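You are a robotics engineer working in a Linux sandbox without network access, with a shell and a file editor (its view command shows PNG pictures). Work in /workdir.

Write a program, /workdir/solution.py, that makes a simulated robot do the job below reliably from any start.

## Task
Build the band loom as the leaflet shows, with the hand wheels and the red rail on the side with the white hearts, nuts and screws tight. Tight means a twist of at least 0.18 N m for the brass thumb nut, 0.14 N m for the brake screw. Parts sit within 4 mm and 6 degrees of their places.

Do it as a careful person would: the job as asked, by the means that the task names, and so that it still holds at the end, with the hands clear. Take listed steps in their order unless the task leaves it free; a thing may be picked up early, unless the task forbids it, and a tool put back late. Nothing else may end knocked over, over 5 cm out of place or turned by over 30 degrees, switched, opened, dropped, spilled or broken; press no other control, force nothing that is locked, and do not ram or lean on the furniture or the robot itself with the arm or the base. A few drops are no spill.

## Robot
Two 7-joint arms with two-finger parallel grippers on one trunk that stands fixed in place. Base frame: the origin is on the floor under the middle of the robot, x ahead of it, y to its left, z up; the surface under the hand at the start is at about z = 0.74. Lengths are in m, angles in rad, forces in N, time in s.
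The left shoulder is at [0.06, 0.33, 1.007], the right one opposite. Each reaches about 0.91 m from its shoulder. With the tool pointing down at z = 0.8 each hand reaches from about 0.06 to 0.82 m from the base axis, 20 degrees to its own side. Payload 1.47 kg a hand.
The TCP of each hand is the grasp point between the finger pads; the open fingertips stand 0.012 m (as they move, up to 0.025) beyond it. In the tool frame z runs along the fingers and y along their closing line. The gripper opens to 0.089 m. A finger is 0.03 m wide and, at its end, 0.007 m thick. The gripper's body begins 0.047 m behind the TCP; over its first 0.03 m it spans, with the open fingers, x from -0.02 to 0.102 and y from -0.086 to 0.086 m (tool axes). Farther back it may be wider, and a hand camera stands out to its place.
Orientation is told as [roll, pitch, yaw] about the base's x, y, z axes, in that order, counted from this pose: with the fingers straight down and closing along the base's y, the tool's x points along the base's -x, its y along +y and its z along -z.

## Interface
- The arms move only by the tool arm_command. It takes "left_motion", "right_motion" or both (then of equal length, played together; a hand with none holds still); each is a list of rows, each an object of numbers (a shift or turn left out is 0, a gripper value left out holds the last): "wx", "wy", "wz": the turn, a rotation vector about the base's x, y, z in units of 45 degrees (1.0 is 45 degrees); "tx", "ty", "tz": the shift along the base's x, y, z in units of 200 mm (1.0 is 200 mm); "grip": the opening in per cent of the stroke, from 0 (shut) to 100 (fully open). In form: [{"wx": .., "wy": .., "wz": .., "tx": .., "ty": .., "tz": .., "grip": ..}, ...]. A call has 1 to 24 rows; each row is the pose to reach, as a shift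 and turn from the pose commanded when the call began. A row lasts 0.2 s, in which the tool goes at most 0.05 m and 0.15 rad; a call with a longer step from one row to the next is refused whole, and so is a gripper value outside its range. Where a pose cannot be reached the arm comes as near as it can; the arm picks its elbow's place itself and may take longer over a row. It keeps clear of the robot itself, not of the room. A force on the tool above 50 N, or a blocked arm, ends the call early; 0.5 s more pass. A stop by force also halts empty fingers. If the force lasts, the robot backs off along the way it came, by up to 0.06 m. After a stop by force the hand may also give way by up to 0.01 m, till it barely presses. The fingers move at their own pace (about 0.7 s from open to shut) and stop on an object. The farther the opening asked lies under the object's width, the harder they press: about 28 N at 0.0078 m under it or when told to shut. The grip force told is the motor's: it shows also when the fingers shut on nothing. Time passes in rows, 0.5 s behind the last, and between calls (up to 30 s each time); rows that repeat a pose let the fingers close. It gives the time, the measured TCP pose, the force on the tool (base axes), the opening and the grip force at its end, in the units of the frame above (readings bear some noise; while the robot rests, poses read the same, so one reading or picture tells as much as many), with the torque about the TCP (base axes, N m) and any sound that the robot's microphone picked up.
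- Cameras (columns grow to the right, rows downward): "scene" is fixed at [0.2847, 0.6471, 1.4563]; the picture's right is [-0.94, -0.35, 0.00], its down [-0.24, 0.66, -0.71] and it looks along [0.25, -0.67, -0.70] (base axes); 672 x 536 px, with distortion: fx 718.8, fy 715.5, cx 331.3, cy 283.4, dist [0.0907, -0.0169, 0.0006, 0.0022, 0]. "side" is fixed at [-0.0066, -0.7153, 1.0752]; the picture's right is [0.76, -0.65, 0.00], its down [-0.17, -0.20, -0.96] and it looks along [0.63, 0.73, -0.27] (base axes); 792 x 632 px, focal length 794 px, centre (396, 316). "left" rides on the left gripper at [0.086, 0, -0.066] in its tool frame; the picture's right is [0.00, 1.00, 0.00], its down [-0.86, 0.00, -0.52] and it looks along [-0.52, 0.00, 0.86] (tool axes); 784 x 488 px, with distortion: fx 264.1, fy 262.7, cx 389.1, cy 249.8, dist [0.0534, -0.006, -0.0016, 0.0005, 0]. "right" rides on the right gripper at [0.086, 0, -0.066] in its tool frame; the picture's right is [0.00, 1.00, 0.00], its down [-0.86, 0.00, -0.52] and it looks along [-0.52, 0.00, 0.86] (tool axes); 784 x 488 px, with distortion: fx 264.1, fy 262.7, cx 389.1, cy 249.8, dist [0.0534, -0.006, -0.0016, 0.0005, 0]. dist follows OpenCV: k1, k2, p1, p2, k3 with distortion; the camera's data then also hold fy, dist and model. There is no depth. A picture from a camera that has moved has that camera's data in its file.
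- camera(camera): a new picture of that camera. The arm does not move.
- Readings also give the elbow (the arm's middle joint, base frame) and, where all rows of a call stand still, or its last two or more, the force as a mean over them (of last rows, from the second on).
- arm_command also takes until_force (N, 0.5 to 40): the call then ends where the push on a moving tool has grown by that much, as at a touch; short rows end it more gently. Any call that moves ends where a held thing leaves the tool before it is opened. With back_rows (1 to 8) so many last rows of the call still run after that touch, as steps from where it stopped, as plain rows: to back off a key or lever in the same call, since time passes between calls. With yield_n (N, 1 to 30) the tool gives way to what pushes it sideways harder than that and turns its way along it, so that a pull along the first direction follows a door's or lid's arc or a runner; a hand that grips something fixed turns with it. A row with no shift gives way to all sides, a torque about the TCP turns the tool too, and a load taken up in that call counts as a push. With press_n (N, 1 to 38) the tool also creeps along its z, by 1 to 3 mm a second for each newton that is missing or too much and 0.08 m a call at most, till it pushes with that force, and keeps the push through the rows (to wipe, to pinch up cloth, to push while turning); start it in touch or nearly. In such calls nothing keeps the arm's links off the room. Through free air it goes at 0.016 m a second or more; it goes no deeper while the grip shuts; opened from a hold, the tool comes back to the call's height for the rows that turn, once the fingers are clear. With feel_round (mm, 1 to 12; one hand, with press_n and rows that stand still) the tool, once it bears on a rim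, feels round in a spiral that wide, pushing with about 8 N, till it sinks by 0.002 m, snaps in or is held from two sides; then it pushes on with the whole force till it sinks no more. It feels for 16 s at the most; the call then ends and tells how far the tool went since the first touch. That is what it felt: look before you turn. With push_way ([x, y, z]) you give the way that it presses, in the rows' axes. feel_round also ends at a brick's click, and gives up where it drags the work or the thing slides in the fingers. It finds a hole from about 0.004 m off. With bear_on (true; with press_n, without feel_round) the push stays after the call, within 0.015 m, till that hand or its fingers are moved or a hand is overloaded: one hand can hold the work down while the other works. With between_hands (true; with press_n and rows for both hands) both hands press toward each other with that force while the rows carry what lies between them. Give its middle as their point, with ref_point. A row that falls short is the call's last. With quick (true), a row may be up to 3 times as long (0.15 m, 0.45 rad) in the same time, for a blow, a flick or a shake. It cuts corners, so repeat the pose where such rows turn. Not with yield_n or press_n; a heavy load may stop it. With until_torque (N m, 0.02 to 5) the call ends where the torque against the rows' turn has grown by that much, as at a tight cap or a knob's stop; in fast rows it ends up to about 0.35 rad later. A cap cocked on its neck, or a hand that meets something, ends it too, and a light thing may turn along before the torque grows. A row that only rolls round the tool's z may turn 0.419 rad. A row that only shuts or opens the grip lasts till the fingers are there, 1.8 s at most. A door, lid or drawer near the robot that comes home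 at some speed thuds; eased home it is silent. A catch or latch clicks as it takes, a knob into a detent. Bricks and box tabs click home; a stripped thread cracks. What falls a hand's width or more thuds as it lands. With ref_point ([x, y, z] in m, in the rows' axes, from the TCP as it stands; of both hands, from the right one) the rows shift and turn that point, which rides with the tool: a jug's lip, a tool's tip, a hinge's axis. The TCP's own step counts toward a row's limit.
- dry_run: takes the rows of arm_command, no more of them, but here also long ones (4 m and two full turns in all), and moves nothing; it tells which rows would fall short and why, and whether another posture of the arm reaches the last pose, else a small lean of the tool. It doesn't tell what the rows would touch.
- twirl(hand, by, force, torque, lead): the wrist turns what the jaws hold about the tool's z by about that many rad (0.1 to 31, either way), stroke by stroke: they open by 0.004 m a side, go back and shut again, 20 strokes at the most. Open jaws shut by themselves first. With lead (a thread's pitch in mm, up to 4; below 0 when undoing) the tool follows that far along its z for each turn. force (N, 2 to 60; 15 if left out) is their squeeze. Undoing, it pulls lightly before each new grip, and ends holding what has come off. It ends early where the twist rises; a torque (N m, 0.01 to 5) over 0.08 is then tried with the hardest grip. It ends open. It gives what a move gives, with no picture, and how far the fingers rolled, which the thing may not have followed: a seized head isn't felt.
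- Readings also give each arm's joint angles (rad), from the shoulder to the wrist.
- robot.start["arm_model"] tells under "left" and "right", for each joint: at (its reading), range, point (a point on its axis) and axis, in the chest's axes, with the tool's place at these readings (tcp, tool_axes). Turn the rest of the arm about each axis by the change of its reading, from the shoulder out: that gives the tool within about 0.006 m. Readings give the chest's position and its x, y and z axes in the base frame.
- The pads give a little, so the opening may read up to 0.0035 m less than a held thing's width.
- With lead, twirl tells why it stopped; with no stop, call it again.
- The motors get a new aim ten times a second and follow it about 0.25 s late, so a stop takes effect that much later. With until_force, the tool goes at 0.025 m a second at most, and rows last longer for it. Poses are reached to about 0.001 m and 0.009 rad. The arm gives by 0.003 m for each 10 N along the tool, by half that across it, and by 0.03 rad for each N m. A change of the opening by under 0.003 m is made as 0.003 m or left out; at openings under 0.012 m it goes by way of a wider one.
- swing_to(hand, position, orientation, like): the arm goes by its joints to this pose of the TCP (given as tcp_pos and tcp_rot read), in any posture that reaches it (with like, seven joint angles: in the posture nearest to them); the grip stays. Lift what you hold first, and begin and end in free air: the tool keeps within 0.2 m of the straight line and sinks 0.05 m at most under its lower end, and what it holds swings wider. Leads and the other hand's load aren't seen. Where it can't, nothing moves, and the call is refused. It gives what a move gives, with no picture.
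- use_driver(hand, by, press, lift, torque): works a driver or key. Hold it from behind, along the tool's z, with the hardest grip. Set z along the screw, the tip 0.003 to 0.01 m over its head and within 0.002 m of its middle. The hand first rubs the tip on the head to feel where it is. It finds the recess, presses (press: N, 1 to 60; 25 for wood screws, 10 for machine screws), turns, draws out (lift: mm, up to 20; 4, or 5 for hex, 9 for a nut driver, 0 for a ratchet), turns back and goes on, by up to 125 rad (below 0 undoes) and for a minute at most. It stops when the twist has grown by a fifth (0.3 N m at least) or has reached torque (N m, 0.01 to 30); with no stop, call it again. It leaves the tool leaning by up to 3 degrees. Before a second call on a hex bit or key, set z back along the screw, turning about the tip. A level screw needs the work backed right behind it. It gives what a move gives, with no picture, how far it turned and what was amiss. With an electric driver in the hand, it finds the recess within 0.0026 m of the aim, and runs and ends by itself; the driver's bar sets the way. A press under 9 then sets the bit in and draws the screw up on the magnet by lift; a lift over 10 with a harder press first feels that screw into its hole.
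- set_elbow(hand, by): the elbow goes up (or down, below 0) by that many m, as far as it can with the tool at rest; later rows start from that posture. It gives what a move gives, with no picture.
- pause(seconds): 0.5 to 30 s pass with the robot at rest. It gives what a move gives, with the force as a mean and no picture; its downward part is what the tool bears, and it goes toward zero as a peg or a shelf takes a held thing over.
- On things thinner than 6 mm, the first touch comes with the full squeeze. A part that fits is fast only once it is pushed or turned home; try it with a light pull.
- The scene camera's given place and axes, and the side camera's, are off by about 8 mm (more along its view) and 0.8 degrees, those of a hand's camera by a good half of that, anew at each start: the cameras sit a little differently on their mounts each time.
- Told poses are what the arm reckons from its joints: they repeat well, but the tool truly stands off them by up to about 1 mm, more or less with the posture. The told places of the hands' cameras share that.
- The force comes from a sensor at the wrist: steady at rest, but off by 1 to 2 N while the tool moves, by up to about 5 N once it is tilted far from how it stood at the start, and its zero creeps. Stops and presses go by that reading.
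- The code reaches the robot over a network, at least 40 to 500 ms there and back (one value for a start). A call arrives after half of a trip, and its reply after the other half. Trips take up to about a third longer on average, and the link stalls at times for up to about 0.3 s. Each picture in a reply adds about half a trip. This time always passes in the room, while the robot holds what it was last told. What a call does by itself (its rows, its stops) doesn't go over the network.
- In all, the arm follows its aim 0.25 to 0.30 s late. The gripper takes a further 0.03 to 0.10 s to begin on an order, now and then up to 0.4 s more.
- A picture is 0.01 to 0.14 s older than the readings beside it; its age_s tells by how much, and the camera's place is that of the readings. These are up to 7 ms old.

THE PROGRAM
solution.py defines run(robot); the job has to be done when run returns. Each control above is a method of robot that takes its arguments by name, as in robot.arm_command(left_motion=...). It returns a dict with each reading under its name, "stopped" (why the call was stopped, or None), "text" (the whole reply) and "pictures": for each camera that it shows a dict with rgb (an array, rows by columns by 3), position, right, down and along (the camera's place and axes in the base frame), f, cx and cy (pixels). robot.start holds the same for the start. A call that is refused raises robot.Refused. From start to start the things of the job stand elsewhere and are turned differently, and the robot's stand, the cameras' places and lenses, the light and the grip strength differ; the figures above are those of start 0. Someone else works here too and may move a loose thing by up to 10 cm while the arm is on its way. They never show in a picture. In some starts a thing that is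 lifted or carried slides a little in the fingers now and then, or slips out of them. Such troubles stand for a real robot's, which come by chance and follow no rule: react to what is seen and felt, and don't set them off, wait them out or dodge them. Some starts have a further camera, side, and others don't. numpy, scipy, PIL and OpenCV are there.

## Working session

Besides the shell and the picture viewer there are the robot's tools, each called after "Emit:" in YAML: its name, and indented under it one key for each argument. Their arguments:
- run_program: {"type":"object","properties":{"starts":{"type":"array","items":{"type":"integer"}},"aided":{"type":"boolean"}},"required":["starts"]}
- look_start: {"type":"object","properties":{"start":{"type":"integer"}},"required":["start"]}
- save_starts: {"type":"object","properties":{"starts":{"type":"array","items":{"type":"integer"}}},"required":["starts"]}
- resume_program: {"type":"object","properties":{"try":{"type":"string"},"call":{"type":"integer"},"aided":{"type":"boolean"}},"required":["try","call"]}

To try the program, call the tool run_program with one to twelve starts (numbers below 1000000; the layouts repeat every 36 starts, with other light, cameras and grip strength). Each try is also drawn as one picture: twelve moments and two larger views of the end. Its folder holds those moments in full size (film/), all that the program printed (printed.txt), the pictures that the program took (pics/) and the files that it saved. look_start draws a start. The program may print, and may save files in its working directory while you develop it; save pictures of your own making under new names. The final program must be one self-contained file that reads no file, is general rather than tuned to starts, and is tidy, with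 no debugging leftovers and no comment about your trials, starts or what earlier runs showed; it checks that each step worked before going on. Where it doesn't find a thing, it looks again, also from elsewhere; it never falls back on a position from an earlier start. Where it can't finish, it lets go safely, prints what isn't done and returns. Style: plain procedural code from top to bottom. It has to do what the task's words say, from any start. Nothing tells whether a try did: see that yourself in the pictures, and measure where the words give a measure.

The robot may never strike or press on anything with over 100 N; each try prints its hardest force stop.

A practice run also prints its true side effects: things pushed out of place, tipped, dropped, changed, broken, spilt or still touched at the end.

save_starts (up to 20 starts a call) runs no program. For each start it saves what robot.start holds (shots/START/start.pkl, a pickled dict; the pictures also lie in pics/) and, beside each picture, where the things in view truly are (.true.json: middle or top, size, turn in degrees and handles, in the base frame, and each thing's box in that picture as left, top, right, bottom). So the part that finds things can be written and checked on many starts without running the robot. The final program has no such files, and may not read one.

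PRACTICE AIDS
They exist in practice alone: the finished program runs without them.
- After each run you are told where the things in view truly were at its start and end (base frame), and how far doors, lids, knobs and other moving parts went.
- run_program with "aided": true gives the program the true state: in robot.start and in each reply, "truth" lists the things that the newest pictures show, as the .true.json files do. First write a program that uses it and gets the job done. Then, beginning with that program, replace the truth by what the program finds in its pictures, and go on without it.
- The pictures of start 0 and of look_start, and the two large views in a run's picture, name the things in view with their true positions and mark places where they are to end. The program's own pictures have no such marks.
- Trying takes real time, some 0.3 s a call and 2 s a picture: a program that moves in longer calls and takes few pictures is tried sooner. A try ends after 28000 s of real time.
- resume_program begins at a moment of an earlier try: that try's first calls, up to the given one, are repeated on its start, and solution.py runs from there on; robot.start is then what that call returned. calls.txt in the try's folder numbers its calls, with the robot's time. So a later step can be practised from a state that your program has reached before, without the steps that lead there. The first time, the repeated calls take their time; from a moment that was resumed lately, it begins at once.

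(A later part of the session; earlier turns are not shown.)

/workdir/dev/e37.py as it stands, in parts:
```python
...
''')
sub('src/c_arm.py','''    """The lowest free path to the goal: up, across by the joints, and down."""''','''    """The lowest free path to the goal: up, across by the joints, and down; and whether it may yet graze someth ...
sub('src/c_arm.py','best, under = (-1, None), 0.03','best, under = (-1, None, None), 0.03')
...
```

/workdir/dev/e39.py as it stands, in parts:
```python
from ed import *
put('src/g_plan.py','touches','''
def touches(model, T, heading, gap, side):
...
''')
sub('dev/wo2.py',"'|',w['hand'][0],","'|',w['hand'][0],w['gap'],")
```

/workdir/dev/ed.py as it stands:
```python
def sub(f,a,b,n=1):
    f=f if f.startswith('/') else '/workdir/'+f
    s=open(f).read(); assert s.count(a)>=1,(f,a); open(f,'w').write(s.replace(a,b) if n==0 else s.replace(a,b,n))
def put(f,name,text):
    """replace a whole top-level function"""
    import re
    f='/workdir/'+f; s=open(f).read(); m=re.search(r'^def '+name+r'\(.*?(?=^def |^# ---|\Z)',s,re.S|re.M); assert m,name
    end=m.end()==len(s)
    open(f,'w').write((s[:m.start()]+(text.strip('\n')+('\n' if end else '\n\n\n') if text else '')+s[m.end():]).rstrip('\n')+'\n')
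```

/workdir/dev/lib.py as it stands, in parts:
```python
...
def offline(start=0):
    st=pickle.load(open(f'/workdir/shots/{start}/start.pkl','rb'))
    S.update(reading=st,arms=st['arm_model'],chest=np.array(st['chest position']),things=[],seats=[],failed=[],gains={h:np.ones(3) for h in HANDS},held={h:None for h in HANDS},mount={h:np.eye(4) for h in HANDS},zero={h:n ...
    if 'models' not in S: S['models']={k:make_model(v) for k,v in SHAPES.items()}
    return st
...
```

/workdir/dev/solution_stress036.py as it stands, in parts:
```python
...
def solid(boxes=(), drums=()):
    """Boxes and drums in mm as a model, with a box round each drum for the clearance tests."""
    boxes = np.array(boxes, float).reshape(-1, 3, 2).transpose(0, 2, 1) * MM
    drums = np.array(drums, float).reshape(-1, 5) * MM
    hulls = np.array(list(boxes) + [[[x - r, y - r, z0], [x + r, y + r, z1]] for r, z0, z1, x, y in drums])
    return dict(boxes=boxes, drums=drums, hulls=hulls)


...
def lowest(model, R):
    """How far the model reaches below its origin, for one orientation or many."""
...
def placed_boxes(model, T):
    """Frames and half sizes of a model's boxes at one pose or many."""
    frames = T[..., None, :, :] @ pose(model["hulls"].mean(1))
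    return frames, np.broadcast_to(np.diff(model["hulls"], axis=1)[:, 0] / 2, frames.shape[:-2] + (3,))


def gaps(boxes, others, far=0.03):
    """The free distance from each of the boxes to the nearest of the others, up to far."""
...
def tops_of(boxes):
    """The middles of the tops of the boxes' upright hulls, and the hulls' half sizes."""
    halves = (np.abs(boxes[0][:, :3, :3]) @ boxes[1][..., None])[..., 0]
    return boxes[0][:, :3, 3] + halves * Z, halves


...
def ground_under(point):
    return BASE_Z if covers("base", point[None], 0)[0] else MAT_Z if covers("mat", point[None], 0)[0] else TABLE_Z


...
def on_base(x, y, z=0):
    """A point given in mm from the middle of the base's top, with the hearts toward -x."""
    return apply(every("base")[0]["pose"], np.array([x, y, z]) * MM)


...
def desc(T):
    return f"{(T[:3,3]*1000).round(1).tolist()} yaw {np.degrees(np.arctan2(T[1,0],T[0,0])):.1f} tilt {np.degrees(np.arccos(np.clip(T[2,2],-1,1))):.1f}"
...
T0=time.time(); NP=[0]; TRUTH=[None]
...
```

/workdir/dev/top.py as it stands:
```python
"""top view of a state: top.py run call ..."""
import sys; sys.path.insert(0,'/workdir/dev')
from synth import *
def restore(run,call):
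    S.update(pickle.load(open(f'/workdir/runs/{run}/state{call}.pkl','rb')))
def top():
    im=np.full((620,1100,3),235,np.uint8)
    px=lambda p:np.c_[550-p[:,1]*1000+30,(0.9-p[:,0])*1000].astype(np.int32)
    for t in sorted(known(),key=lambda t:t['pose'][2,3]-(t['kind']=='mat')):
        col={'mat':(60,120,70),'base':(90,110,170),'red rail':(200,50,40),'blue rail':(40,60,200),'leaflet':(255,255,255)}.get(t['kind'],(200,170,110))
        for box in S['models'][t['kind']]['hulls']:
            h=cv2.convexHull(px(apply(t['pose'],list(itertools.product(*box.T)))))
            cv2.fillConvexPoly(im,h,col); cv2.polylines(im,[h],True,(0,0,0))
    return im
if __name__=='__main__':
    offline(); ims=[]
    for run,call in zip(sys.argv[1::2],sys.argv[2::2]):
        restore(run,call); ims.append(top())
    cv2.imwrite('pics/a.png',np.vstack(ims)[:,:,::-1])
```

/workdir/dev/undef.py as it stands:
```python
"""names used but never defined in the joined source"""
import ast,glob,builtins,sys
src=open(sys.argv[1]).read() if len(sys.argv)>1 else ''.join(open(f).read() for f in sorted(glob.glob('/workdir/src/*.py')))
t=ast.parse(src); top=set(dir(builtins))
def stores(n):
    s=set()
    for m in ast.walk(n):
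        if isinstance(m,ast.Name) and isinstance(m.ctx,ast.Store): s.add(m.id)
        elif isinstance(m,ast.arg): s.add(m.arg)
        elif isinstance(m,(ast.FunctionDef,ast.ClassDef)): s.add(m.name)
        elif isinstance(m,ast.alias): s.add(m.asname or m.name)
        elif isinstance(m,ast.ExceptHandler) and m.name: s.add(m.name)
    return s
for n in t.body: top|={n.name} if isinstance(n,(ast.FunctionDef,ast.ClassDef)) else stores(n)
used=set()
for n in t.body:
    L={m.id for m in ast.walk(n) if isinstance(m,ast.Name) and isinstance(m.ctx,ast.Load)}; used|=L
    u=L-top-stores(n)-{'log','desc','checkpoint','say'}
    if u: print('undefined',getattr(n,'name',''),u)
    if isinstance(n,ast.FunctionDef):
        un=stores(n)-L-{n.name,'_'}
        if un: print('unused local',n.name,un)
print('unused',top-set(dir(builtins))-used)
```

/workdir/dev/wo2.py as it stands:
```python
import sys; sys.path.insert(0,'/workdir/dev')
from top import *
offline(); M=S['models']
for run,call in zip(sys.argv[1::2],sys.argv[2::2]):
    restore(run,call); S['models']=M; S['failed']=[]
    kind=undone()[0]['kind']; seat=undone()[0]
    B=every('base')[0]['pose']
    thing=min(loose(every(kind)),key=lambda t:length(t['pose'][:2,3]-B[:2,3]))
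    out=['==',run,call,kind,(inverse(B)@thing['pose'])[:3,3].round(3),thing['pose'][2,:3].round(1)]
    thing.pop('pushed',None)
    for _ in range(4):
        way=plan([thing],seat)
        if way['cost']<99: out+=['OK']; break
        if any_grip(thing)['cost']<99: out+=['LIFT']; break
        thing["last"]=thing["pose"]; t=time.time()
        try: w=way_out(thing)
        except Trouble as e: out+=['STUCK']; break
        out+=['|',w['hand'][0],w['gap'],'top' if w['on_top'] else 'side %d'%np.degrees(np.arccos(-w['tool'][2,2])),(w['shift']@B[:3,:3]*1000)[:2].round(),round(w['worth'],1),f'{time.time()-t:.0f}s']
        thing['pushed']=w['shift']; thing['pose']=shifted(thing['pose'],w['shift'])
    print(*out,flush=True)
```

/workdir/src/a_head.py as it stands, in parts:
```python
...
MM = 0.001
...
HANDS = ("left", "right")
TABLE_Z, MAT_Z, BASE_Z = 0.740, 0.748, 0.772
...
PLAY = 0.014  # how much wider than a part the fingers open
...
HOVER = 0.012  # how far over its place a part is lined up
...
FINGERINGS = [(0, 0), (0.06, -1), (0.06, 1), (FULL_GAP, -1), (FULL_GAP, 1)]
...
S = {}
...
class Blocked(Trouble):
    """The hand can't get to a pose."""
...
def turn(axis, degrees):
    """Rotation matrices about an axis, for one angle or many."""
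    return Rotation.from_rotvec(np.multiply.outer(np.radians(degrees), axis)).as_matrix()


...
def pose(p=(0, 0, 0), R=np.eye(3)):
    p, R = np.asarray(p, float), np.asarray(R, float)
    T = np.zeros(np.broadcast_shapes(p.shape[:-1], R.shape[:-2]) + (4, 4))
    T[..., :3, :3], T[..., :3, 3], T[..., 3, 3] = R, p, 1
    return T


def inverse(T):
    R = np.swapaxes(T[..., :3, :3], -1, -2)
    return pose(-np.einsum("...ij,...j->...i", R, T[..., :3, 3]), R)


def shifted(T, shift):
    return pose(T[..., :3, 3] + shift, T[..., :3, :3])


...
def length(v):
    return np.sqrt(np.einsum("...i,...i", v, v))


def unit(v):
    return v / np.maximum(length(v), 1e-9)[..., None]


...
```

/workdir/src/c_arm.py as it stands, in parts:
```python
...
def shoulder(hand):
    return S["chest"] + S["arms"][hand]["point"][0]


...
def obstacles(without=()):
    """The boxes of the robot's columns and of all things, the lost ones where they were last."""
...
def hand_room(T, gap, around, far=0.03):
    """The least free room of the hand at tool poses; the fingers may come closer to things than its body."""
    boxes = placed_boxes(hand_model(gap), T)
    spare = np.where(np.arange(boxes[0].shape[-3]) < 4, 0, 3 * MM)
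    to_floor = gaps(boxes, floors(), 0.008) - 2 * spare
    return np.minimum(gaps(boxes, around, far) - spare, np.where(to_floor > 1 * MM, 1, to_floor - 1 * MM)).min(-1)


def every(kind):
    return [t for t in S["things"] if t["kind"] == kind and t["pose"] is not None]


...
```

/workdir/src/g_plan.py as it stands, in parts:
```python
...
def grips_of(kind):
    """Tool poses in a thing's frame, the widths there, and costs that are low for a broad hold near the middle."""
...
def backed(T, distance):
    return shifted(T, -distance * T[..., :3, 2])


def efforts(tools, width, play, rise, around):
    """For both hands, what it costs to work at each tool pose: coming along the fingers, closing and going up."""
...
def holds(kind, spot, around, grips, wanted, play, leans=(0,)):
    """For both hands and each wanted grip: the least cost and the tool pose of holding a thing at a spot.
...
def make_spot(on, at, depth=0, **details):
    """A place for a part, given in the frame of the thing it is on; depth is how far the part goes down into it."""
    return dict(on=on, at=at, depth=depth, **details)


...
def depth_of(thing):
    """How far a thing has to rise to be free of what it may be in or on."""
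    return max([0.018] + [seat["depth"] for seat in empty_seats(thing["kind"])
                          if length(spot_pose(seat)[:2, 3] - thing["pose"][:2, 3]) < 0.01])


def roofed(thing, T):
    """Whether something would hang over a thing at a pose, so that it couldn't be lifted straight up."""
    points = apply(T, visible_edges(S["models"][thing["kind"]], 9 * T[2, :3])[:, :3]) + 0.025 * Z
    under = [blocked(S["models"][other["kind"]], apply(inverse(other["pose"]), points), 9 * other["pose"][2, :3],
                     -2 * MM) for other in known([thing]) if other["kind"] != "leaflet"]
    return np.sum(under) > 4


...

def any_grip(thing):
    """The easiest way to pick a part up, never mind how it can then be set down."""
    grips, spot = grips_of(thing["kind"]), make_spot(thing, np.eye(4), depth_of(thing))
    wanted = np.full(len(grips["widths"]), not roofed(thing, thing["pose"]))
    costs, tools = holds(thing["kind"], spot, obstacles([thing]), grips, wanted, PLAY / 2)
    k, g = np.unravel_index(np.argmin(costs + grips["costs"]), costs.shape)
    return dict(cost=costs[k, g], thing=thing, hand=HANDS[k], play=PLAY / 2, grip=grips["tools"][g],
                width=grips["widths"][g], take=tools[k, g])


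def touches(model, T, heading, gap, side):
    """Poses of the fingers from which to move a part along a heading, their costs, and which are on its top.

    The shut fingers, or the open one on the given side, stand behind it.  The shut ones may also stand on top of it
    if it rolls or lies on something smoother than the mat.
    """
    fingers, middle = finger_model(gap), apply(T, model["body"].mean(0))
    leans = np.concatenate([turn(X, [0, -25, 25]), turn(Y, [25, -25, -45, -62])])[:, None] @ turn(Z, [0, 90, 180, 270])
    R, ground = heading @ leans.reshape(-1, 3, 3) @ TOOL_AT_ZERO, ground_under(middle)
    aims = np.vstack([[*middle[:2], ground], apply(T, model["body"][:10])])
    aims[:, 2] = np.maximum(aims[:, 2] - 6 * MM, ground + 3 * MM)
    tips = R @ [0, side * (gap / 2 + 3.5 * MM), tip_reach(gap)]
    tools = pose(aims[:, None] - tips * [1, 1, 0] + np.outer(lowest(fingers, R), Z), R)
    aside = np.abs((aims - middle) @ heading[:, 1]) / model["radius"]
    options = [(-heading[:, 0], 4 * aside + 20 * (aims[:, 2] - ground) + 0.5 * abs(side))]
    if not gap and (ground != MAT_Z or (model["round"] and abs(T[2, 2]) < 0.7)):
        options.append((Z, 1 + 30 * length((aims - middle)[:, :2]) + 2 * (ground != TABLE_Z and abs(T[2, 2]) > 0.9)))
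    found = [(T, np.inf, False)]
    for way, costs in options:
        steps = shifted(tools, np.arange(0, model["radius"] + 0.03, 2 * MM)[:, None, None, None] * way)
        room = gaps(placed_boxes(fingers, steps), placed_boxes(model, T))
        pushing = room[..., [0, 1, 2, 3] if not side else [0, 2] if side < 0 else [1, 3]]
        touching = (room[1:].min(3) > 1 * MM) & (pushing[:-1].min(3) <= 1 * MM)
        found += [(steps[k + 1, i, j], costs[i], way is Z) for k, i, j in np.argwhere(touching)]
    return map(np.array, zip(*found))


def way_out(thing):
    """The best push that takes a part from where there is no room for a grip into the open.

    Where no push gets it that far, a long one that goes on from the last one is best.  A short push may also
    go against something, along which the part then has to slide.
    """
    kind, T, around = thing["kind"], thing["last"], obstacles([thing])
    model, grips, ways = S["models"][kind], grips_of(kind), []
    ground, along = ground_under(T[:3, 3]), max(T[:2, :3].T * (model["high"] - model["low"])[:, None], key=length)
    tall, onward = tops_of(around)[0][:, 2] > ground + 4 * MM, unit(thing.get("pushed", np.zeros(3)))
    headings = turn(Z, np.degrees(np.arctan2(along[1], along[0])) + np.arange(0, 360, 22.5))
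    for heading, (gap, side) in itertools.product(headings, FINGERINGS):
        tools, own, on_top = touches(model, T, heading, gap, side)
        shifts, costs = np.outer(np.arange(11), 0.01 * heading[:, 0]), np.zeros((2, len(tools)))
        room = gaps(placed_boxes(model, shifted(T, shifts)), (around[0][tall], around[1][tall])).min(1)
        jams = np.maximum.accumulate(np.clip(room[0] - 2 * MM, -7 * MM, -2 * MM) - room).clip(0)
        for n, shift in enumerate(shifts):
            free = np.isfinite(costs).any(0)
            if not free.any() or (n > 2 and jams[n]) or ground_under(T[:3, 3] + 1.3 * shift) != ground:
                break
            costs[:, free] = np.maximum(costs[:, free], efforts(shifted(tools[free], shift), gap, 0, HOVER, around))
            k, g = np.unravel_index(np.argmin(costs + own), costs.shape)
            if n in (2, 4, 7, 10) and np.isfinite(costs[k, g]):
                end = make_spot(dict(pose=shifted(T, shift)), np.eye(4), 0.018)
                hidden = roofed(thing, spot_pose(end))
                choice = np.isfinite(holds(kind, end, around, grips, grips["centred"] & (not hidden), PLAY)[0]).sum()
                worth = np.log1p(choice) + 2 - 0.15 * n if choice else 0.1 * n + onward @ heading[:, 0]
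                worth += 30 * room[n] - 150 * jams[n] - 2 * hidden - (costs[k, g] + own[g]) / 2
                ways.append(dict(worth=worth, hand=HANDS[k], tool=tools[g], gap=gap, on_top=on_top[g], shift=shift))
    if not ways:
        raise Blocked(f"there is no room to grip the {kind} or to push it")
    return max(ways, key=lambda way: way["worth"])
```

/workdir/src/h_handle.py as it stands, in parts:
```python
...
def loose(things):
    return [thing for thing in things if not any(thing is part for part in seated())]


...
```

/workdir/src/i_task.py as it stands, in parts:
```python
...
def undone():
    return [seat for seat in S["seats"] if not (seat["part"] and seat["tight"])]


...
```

```bash
cd /workdir/dev; cat > t6.py <<'E'
import sys; sys.path.insert(0,'/workdir/dev')
from top import *
offline(); M=S['models']
run,call=sys.argv[1:3]
restore(run,call); S['models']=M; S['failed']=[]
kind=undone()[0]['kind']; B=every('base')[0]['pose']
thing=min(loose(every(kind)),key=lambda t:length(t['pose'][:2,3]-B[:2,3])); T=thing['pose']; model=M[kind]; around=obstacles([thing])
print(desc(inverse(B)@T),desc(B))
for a in range(0,360,45):
  heading=B[:3,:3]@turn(Z,a)
  for gap,side in FINGERINGS:
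    tools,own,on_top=touches(model,T,heading,gap,side); keep=np.isfinite(own)&~on_top
    tools,own=tools[keep],own[keep]
    if not len(tools): continue
    room=np.min([hand_room(shifted(backed(tools,b),u*Z),gap,around,0.011) for b,u in((0,0),(0.027,0),(0.055,0),(0,0.012))],0)
    e=efforts(tools,gap,0,HOVER,around); e2=efforts(shifted(tools,0.02*heading[:,0]),gap,0,HOVER,around)
    k=np.argmax(room)
    if room[k]>-0.004: print(a,gap,side,len(tools),'best room',round(room[k]*1000,1),'lean',round(np.degrees(np.arccos(-tools[k,2,2]))),'own',own[k].round(1),'free',(room>6e-4).sum(),'reach',np.isfinite(e).any(0).sum(),'after 20',np.isfinite(e+e2).any(0).sum())
E
(OMP_NUM_THREADS=1 python3 t6.py 036_start4058 433 > /tmp/a1.txt 2>&1 &  OMP_NUM_THREADS=1 python3 t6.py 036_start4064 604 > /tmp/a2.txt 2>&1; wait); cat /tmp/a1.txt /tmp/a2.txt
```

```text
[-36.0, 50.3, 6.1] yaw 2.2 tilt 0.0 [609.8, 80.3, 772.0] yaw 0.1 tilt 0.0
0 0.06 -1 237 best room 2.1 lean 45 own 0.6 free 8 reach 8 after 20 0
0 0.06 1 237 best room 2.1 lean 45 own 0.6 free 8 reach 0 after 20 0
0 0.089 -1 237 best room -1.4 lean 25 own 1.4 free 0 reach 0 after 20 0
0 0.089 1 237 best room -1.4 lean 25 own 1.4 free 0 reach 0 after 20 0
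90 0 0 298 best room -2.2 lean 0 own 2.1 free 0 reach 0 after 20 0
90 0.06 -1 237 best room -3.2 lean 45 own 2.6 free 0 reach 0 after 20 0
90 0.06 1 237 best room -2.3 lean 0 own 1.0 free 0 reach 0 after 20 0
135 0 0 292 best room 1.2 lean 0 own 0.1 free 4 reach 4 after 20 0
180 0 0 292 best room 1.2 lean 0 own 0.9 free 4 reach 4 after 20 2
180 0.06 1 235 best room 0.5 lean 0 own 2.2 free 0 reach 0 after 20 0
180 0.089 -1 235 best room 5.5 lean 25 own 2.2 free 6 reach 5 after 20 0
180 0.089 1 235 best room 5.5 lean 25 own 2.2 free 6 reach 6 after 20 0
225 0.089 -1 239 best room -3.6 lean 25 own 2.0 free 0 reach 0 after 20 0
225 0.089 1 239 best room -3.6 lean 25 own 2.0 free 0 reach 0 after 20 0
270 0.06 -1 236 best room 0.2 lean 0 own 1.0 free 0 reach 0 after 20 0
270 0.06 1 236 best room 0.2 lean 0 own 1.0 free 0 reach 0 after 20 0
270 0.089 -1 236 best room -0.2 lean 25 own 2.6 free 0 reach 0 after 20 0
270 0.089 1 236 best room -0.2 lean 25 own 2.6 free 0 reach 0 after 20 0
[72.8, 70.8, 7.0] yaw 0.3 tilt 0.0 [561.6, 30.2, 772.0] yaw -0.6 tilt 0.0
0 0.06 -1 237 best room -0.0 lean 25 own 1.4 free 0 reach 0 after 20 0
0 0.06 1 237 best room -1.3 lean 0 own 2.2 free 0 reach 0 after 20 0
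0 0.089 -1 237 best room -1.7 lean 0 own 2.2 free 0 reach 0 after 20 0
0 0.089 1 237 best room -1.7 lean 0 own 2.2 free 0 reach 0 after 20 0
45 0.06 -1 237 best room -3.8 lean 25 own 1.0 free 0 reach 0 after 20 0
45 0.06 1 237 best room -3.8 lean 25 own 1.0 free 0 reach 0 after 20 0
45 0.089 -1 237 best room -3.1 lean 25 own 2.0 free 0 reach 0 after 20 0
45 0.089 1 237 best room -3.1 lean 25 own 2.0 free 0 reach 0 after 20 0
90 0 0 298 best room 1.8 lean 25 own 2.1 free 2 reach 0 after 20 0
90 0.089 -1 237 best room 2.8 lean 25 own 2.6 free 1 reach 0 after 20 0
90 0.089 1 237 best room 2.8 lean 25 own 2.6 free 1 reach 0 after 20 0
135 0 0 292 best room 6.4 lean 45 own 1.1 free 25 reach 0 after 20 0
135 0.06 -1 235 best room -1.1 lean 62 own 1.1 free 0 reach 0 after 20 0
135 0.06 1 235 best room 3.3 lean 62 own 1.1 free 5 reach 0 after 20 0
135 0.089 -1 235 best room -3.4 lean 62 own 1.8 free 0 reach 0 after 20 0
135 0.089 1 235 best room 3.7 lean 62 own 2.5 free 6 reach 0 after 20 0
180 0 0 292 best room 8.0 lean 45 own 1.3 free 98 reach 5 after 20 0
180 0.06 -1 235 best room 8.0 lean 45 own 1.2 free 49 reach 0 after 20 0
180 0.06 1 235 best room 8.0 lean 45 own 1.2 free 55 reach 11 after 20 0
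180 0.089 -1 235 best room 8.0 lean 45 own 1.2 free 54 reach 0 after 20 0
180 0.089 1 235 best room 8.0 lean 45 own 1.2 free 60 reach 0 after 20 0
225 0 0 300 best room 4.7 lean 25 own 1.3 free 29 reach 0 after 20 0
225 0.06 -1 239 best room 5.0 lean 45 own 1.5 free 10 reach 1 after 20 0
225 0.06 1 239 best room 5.0 lean 45 own 1.5 free 16 reach 1 after 20 0
225 0.089 -1 239 best room 7.1 lean 62 own 1.4 free 47 reach 8 after 20 0
225 0.089 1 239 best room 6.1 lean 25 own 1.4 free 35 reach 7 after 20 0
270 0.06 -1 236 best room 1.4 lean 25 own 2.6 free 1 reach 0 after 20 0
270 0.06 1 236 best room 1.4 lean 25 own 2.6 free 1 reach 0 after 20 0
270 0.089 -1 236 best room 1.4 lean 25 own 2.6 free 1 reach 0 after 20 0
270 0.089 1 236 best room 1.4 lean 25 own 2.6 free 1 reach 0 after 20 0
```

```bash
cd /workdir/dev; cat > t7.py <<'E'
import sys; sys.path.insert(0,'/workdir/dev')
from top import *
offline(); M=S['models']
run,call=sys.argv[1:3]
restore(run,call); S['models']=M; S['failed']=[]
kind=undone()[0]['kind']; B=every('base')[0]['pose']
thing=min(loose(every(kind)),key=lambda t:length(t['pose'][:2,3]-B[:2,3])); T0=inverse(B)@thing['pose']; model=M[kind]; around=obstacles([thing])
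print(kind,desc(T0),desc(B)); xs=range(-80,81,10)
print('     '+''.join(f'{x:4d}' for x in xs))
for y in range(0,91,10):
    row=''
    for x in xs:
        thing['pose']=B@pose([x*MM,y*MM,T0[2,3]],T0[:3,:3])
        if gaps(placed_boxes(model,shifted(thing['pose'],3*MM*Z)),around).min()<-2*MM: row+='   #'; continue
        row+='   R' if roofed(thing,thing['pose']) else '   g' if any_grip(thing)['cost']<99 else '   .'
    print(f'{y:4d} '+row,flush=True)
E
(OMP_NUM_THREADS=1 python3 t7.py 036_start4058 433 > /tmp/a1.txt 2>&1 &  OMP_NUM_THREADS=1 python3 t7.py 036_start4037 573 > /tmp/a2.txt 2>&1; wait); cat /tmp/a1.txt /tmp/a2.txt
```

```text
nut [-36.0, 50.3, 6.1] yaw 2.2 tilt 0.0 [609.8, 80.3, 772.0] yaw 0.1 tilt 0.0
      -80 -70 -60 -50 -40 -30 -20 -10   0  10  20  30  40  50  60  70  80
   0    #   #   #   #   #   #   g   g   g   g   .   #   #   #   #   #   #
  10    #   #   #   #   #   #   g   g   g   g   g   #   #   #   #   #   #
  20    #   #   #   #   #   g   g   g   g   g   g   #   #   #   #   #   #
  30    R   R   R   R   .   g   g   g   g   g   g   .   .   R   R   R   R
  40    R   R   R   R   .   g   g   g   g   g   g   .   .   R   R   R   R
  50    R   R   R   R   .   .   .   .   .   .   .   .   .   R   R   R   R
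  60    R   R   R   R   .   .   .   .   .   .   .   .   .   R   R   R   R
  70    R   R   R   R   .   .   .   .   .   .   .   .   .   R   R   R   R
  80    R   R   R   R   .   R   R   R   R   R   R   R   R   R   R   R   R
  90    #   #   #   #   R   R   R   R   R   R   R   R   R   #   #   #   #
screw [-39.6, 82.0, 13.0] yaw 24.8 tilt 90.0 [660.8, 131.2, 772.0] yaw 0.1 tilt 0.0
      -80 -70 -60 -50 -40 -30 -20 -10   0  10  20  30  40  50  60  70  80
   0    #   #   #   #   #   #   g   g   g   g   g   #   #   #   #   #   #
  10    #   #   #   #   #   #   g   g   g   g   g   #   #   #   #   #   #
  20    #   #   #   #   #   #   g   g   g   g   g   #   #   #   #   #   #
  30    R   R   R   R   g   g   g   g   g   g   g   .   .   R   R   R   R
  40    R   R   R   R   g   g   g   g   g   g   .   .   .   R   R   R   R
  50    R   R   R   R   g   g   g   g   g   g   g   .   .   R   R   R   R
  60    R   R   R   R   .   g   g   g   g   .   .   .   .   R   R   R   R
  70    R   R   R   R   .   g   g   g   .   .   .   .   .   R   R   R   R
  80    #   #   #   #   #   #   #   #   #   #   #   #   #   R   #   #   R
  90    #   #   #   #   #   #   #   #   #   #   #   #   #   #   #   #   R
```

```bash
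cd /workdir/dev; cat > t8.py <<'E'
import sys; sys.path.insert(0,'/workdir/dev')
from top import *
offline(); M=S['models']
run,call=sys.argv[1:3]
restore(run,call); S['models']=M; S['failed']=[]
kind=undone()[0]['kind']; B=every('base')[0]['pose']
thing=min(loose(every(kind)),key=lambda t:length(t['pose'][:2,3]-B[:2,3])); T0=inverse(B)@thing['pose']; model=M[kind]; around=obstacles([thing])
if len(sys.argv)>3: R=turn(X,float(sys.argv[3])); T0=pose([0,0,lowest(model,R)],R)
print(kind,desc(T0),desc(B)); xs=range(-50,51,10); grips=grips_of(kind)
print('     '+''.join(f'{x:4d}' for x in xs))
for y in range(20,81,10):
    row=''
    for x in xs:
        thing['pose']=B@pose([x*MM,y*MM,T0[2,3]],T0[:3,:3])
        if gaps(placed_boxes(model,shifted(thing['pose'],3*MM*Z)),around).min()<-2*MM: row+='   #'; continue
        if roofed(thing,thing['pose']): row+='   R'; continue
        for s in (0,2,4,6):
            c=holds(kind,make_spot(thing,np.eye(4),0.018),(around[0],np.maximum(around[1]-s*MM*(around[1][:,:1]<0.085),1*MM)),grips,grips['widths']>0,PLAY/2)[0]
            if np.isfinite(c).any(): row+=f'{s:4d}'; break
        else: row+='   .'
    print(f'{y:4d} '+row,flush=True)
E
sed -i 's/np.maximum(around\[1\]-s\*MM\*(around\[1\]\[:,:1\]<0.085),1\*MM)/np.maximum(around[1]-s*MM*(np.median(around[1],1)<0.05)[:,None],1*MM)/' t8.py
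(OMP_NUM_THREADS=1 python3 t8.py 036_start4058 433 0 > /tmp/a1.txt 2>&1 &  OMP_NUM_THREADS=1 python3 t8.py 036_start4058 433 180 > /tmp/a2.txt 2>&1; wait); cat /tmp/a1.txt /tmp/a2.txt
```

```text
nut [0.0, 0.0, 7.0] yaw 0.0 tilt 0.0 [609.8, 80.3, 772.0] yaw 0.1 tilt 0.0
      -50 -40 -30 -20 -10   0  10  20  30  40  50
  20    #   #   0   0   0   0   0   0   #   #   #
  30    R   4   0   0   0   0   0   0   2   4   R
  40    R   4   0   0   0   0   0   0   2   4   R
  50    R   .   .   6   2   2   2   4   6   6   R
  60    R   .   .   .   2   2   2   .   .   .   R
  70    R   .   .   .   2   2   2   .   .   .   R
  80    R   .   R   R   R   R   R   R   R   .   R
nut [0.0, 0.0, 7.0] yaw 0.0 tilt 180.0 [609.8, 80.3, 772.0] yaw 0.1 tilt 0.0
      -50 -40 -30 -20 -10   0  10  20  30  40  50
  20    #   #   0   0   0   0   0   0   #   #   #
  30    R   6   0   0   0   0   0   0   4   .   R
  40    R   6   0   0   0   0   0   0   4   .   R
  50    R   .   .   .   6   6   6   .   .   .   R
  60    R   .   .   .   .   .   .   .   .   .   R
  70    R   .   .   .   .   .   .   .   .   .   R
  80    R   .   R   R   R   R   R   R   R   .   R
```

```bash
cd /workdir/dev; cat > e40.py <<'E'
from ed import *
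put('src/c_arm.py','obstacles','''
def obstacles(without=(), slim=0):
    """The boxes of the robot's columns and of all things, the lost ones where they were last.

    The parts in their seats may be taken to be slimmer, for moves that end at a light touch.
    """
    skipped, parts = list(without) + list(S["held"].values()), []
    for thing in S["things"]:
        T = thing.get("last") if thing["pose"] is None else thing["pose"]
        if T is not None and thing["kind"] != "mat" and not any(thing is other for other in skipped):
            frames, halves = placed_boxes(S["models"][thing["kind"]], T)
            parts.append((frames, np.maximum(halves - slim * (not loose([thing])), 1 * MM)))
    parts += [placed_boxes(solid([(-75, 75, -75, 75, -270, 70)]), pose(shoulder(hand))) for hand in HANDS]
    return np.concatenate([p[0] for p in parts]), np.concatenate([p[1] for p in parts])
''')
put('src/g_plan.py','any_grip','''
def any_grip(thing):
    """The easiest way to pick a part up, if need be through a very tight gap, never mind how it can be set down."""
    grips, spot = grips_of(thing["kind"]), make_spot(thing, np.eye(4), depth_of(thing))
    wanted = np.full(len(grips["widths"]), not roofed(thing, thing["pose"]))
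    for slim in (0, 3 * MM, 6 * MM):
        costs, tools = holds(thing["kind"], spot, obstacles([thing], slim), grips, wanted, PLAY / 2)
        if np.isfinite(costs).any():
            break
    k, g = np.unravel_index(np.argmin(costs + grips["costs"]), costs.shape)
    return dict(cost=costs[k, g], thing=thing, hand=HANDS[k], play=PLAY / 2, grip=grips["tools"][g],
                width=grips["widths"][g], take=tools[k, g])
''')
put('src/g_plan.py','way_out','''
def way_out(thing):
    """The best push that takes a part from where there is no room for a grip into the open.

    Where no push gets it that far, a long one that goes on from the last one is best.  A short push may also
    go against something, along which the part then has to slide.
    """
    kind, T, around, slim = thing["kind"], thing["last"], obstacles([thing]), obstacles([thing], 3 * MM)
    model, grips, ways = S["models"][kind], grips_of(kind), []
    ground, along = ground_under(T[:3, 3]), max(T[:2, :3].T * (model["high"] - model["low"])[:, None], key=length)
    if model["size"] < 0.06:
        along = on_base(1, 0) - on_base(0, 0)
    tall, onward = tops_of(around)[0][:, 2] > ground + 4 * MM, unit(thing.get("pushed", np.zeros(3)))
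    headings = turn(Z, np.degrees(np.arctan2(along[1], along[0])) + np.arange(0, 360, 22.5))
    for heading, (gap, side) in itertools.product(headings, FINGERINGS):
        tools, own, on_top = touches(model, T, heading, gap, side)
        shifts, costs = np.outer(np.arange(11), 0.01 * heading[:, 0]), np.zeros((2, len(tools)))
        room = gaps(placed_boxes(model, shifted(T, shifts)), (around[0][tall], around[1][tall])).min(1)
        jams = np.maximum.accumulate(np.clip(room[0] - 2 * MM, -7 * MM, -2 * MM) - room).clip(0)
        for n, shift in enumerate(shifts):
            free = np.isfinite(costs).any(0)
            if not free.any() or (n > 2 and jams[n]) or ground_under(T[:3, 3] + 1.3 * shift) != ground:
                break
            costs[:, free] = np.maximum(costs[:, free], efforts(shifted(tools[free], shift), gap, 0, HOVER, slim))
            k, g = np.unravel_index(np.argmin(costs + own), costs.shape)
            if n in (1, 2, 4, 7, 10) and np.isfinite(costs[k, g] + own[g]):
                end, hidden = make_spot(dict(pose=shifted(T, shift)), np.eye(4), 0.018), roofed(thing, shifted(T, shift))
                choice = np.isfinite(holds(kind, end, slim, grips, grips["centred"] & (not hidden), PLAY)[0]).sum()
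                worth = np.log1p(choice) + 2 - 0.15 * max(n, 3 - n) if choice else 0.1 * n + onward @ heading[:, 0]
                worth += 30 * room[n] - 150 * jams[n] - 2 * hidden - (costs[k, g] + own[g]) / 2
                ways.append(dict(worth=worth, hand=HANDS[k], tool=tools[g], gap=gap, on_top=on_top[g], shift=shift))
    if not ways:
        raise Blocked(f"there is no room to grip the {kind} or to push it")
    return max(ways, key=lambda way: way["worth"])
''')
sub('src/g_plan.py','2 * (ground != TABLE_Z and abs(T[2, 2]) > 0.9)','8 * (ground == BASE_Z and abs(T[2, 2]) > 0.9)')
sub('dev/wo2.py',"out+=['LIFT']","out+=['LIFT',round(any_grip(thing)['cost'],1)]")
sub('dev/wo2.py',"range(4)","range(6)")
E
python3 e40.py; (OMP_NUM_THREADS=1 timeout 560 python3 wo2.py 036_start4058 554 036_start4064 604 036_start4043 500 036_start4058 433 > /tmp/a1.txt 2>&1 & OMP_NUM_THREADS=1 timeout 560 python3 wo2.py 036_start4037 573 033_start4021 803 033_start4012 555 036_start4043 355 > /tmp/a2.txt 2>&1; wait); cat /tmp/a1.txt /tmp/a2.txt
```

```text
== 036_start4058 554 nut [-0.062  0.054  0.006] [0. 0. 1.] | r 0.06 side 45 [20. -0.] -0.7 10s | r 0.06 side 45 [10. -0.] 0.1 13s | l 0.089 side 25 [ 37. -15.] 3.8 19s OK
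== 036_start4064 604 nut [0.073 0.071 0.007] [-0.  0.  1.] | l 0 side 0 [-10.   0.] -2.1 8s | l 0.089 side 24 [-9. -4.] -1.5 8s | l 0.06 side 0 [20. -0.] -3.0 9s | r 0.06 side 25 [9. 4.] -1.7 8s | l 0.089 side 24 [ 4. -9.] -2.5 9s | l 0.089 side 24 [-7. -7.] -1.5 10s
== 036_start4043 500 nut [-0.059  0.059  0.007] [-0. -0.  1.] | r 0.06 side 24 [10. -0.] -0.5 12s | r 0.06 side 45 [10. -0.] 0.0 13s | r 0.06 side 24 [40. -0.] 2.0 17s LIFT 0.7
== 036_start4058 433 nut [-0.036  0.05   0.006] [0. 0. 1.] | l 0.089 side 25 [40.  0.] 1.8 17s LIFT 0.8
== 036_start4037 573 screw [-0.04   0.082  0.013] [ 1. -0. -0.] | l 0.06 side 0 [-0. 10.] -2.7 10s | l 0.06 side 0 [-0. 10.] -2.3 9s STUCK
== 033_start4021 803 nut [-0.023  0.086  0.013] [ 1. -0.  0.] | l 0 top [  0. -40.] 1.5 11s OK
== 033_start4012 555 screw [-0.053 -0.094  0.013] [ 1. -0. -0.] | r 0 top [ 0. 40.] -2.5 10s | l 0 top [40. -0.] 3.9 13s OK
== 036_start4043 355 nut [-0.036  0.07   0.006] [ 0. -0.  1.] | r 0.089 side 24 [40. -0.] 1.6 16s LIFT 0.7
```

```bash
cd /workdir && ls && python3 dev/build.py final && python3 dev/undef.py; awk 'length>120 {print FILENAME": "FNR": "length}' solution.py; wc solution.py; cat dev/resume.py; cat dev/build.py
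```

```text
__pycache__
dev
pics
runs
shots
solution.py
src
start0
unused {'run'}
solution.py: 1694: 121
  2241  15125 114244 solution.py

# practice harness: go on from a saved state
import glob
def resumed(robot):
    t=robot.start['time']
    for f in glob.glob('/workdir/runs/03[3-9]_start*/state*.pkl'):
        n=int(f.split('state')[-1][:-4])
        if (f.split('/')[-2],n) in CASES and abs(pickle.load(open(f,'rb'))['reading']['time']-t)<5:
            restore(robot,f); break
    S.setdefault('gains',dict.fromkeys(HANDS,np.ones(3))); S['failed']=[]
    for seat in S['seats']: seat['mishaps']=0
    for t in S['things']: t['doubts']=0
    try: build()
    except Trouble as e: print('gave up',e)
    clear_hands(); print('undone',[s['kind'] for s in undone()],S['reading']['time'])
CASES=[('033_start4024',654),('033_start4018',825),('033_start4012',891),('033_start4000',1054)]
def run(robot): guarded(resumed if robot.start['time']>5 else _run,robot)
"""build.py final|dev -> /workdir/solution.py"""
import sys,glob,re
src=''.join(open(f).read() for f in sorted(glob.glob('/workdir/src/*.py')))
if sys.argv[1]=='final':
    lines=[l for l in src.split('\n') if not re.match(r'\s*(log|checkpoint)\(',l)]
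    src='\n'.join(lines).replace('say(','print(')
    src=re.sub(r'\n+(# -{20})',r'\n\n\n\1',src)
else:
    rec=open('/workdir/dev/rec.py').read().split('\n',1)[1]
    rec=rec.replace('import lib,','import ').replace('from lib import S,desc\n','')
    rec=re.sub(r'^lib\.(\w+)=\1\n','',rec,flags=re.M).replace('lib.','')
    desc=re.search(r'^def desc.*?\n.*?\n',open('/workdir/dev/lib.py').read(),re.M|re.S)[0]
    src+='\n\n'+desc+rec+'\n_run=run\ndef run(robot): guarded(_run,robot)\n'
open(sys.argv[2] if len(sys.argv)>2 else '/workdir/solution.py','w').write(src)
```

Emit:
look_start:
  start: 5

```text
time: 0.0
left_tcp_pos: [0.4315, 0.3148, 1.0498]
left_tcp_rot: [0.0, 0.0, 0.0]
left_contact_force: [0.0, 0.0, 0.0]
left_wrist_torque: [0.0, 0.0, 0.0]
left_finger_gap: 0.0889
left_grasp_force: 0.0
left_joint angles: [1.182, -0.642, -0.855, 2.14, -0.473, 1.47, -2.655]
left_elbow: [0.0409, 0.482, 1.2621]
right_tcp_pos: [0.4344, -0.1608, 1.0483]
right_tcp_rot: [0.002, 0.0, -0.007]
right_contact_force: [0.0, 0.0, 0.0]
right_wrist_torque: [0.0, 0.0, 0.0]
right_finger_gap: 0.0889
right_grasp_force: 0.0
right_joint angles: [1.494, -0.407, -0.894, 2.039, -0.319, 1.375, -2.429]
right_elbow: [0.0941, -0.4191, 1.289]
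chest position: [-0.0001, 0.0, 1.007]
chest axes: [[1.0, -0.0004, 0.0], [0.0004, 1.0, 0.0], [0.0, 0.0, 1.0]]
pictures: runs/038_start5/pics/000_scene.png, runs/038_start5/pics/000_right.png, runs/038_start5/pics/000_left.png, runs/038_start5/pics/000_side.png
```

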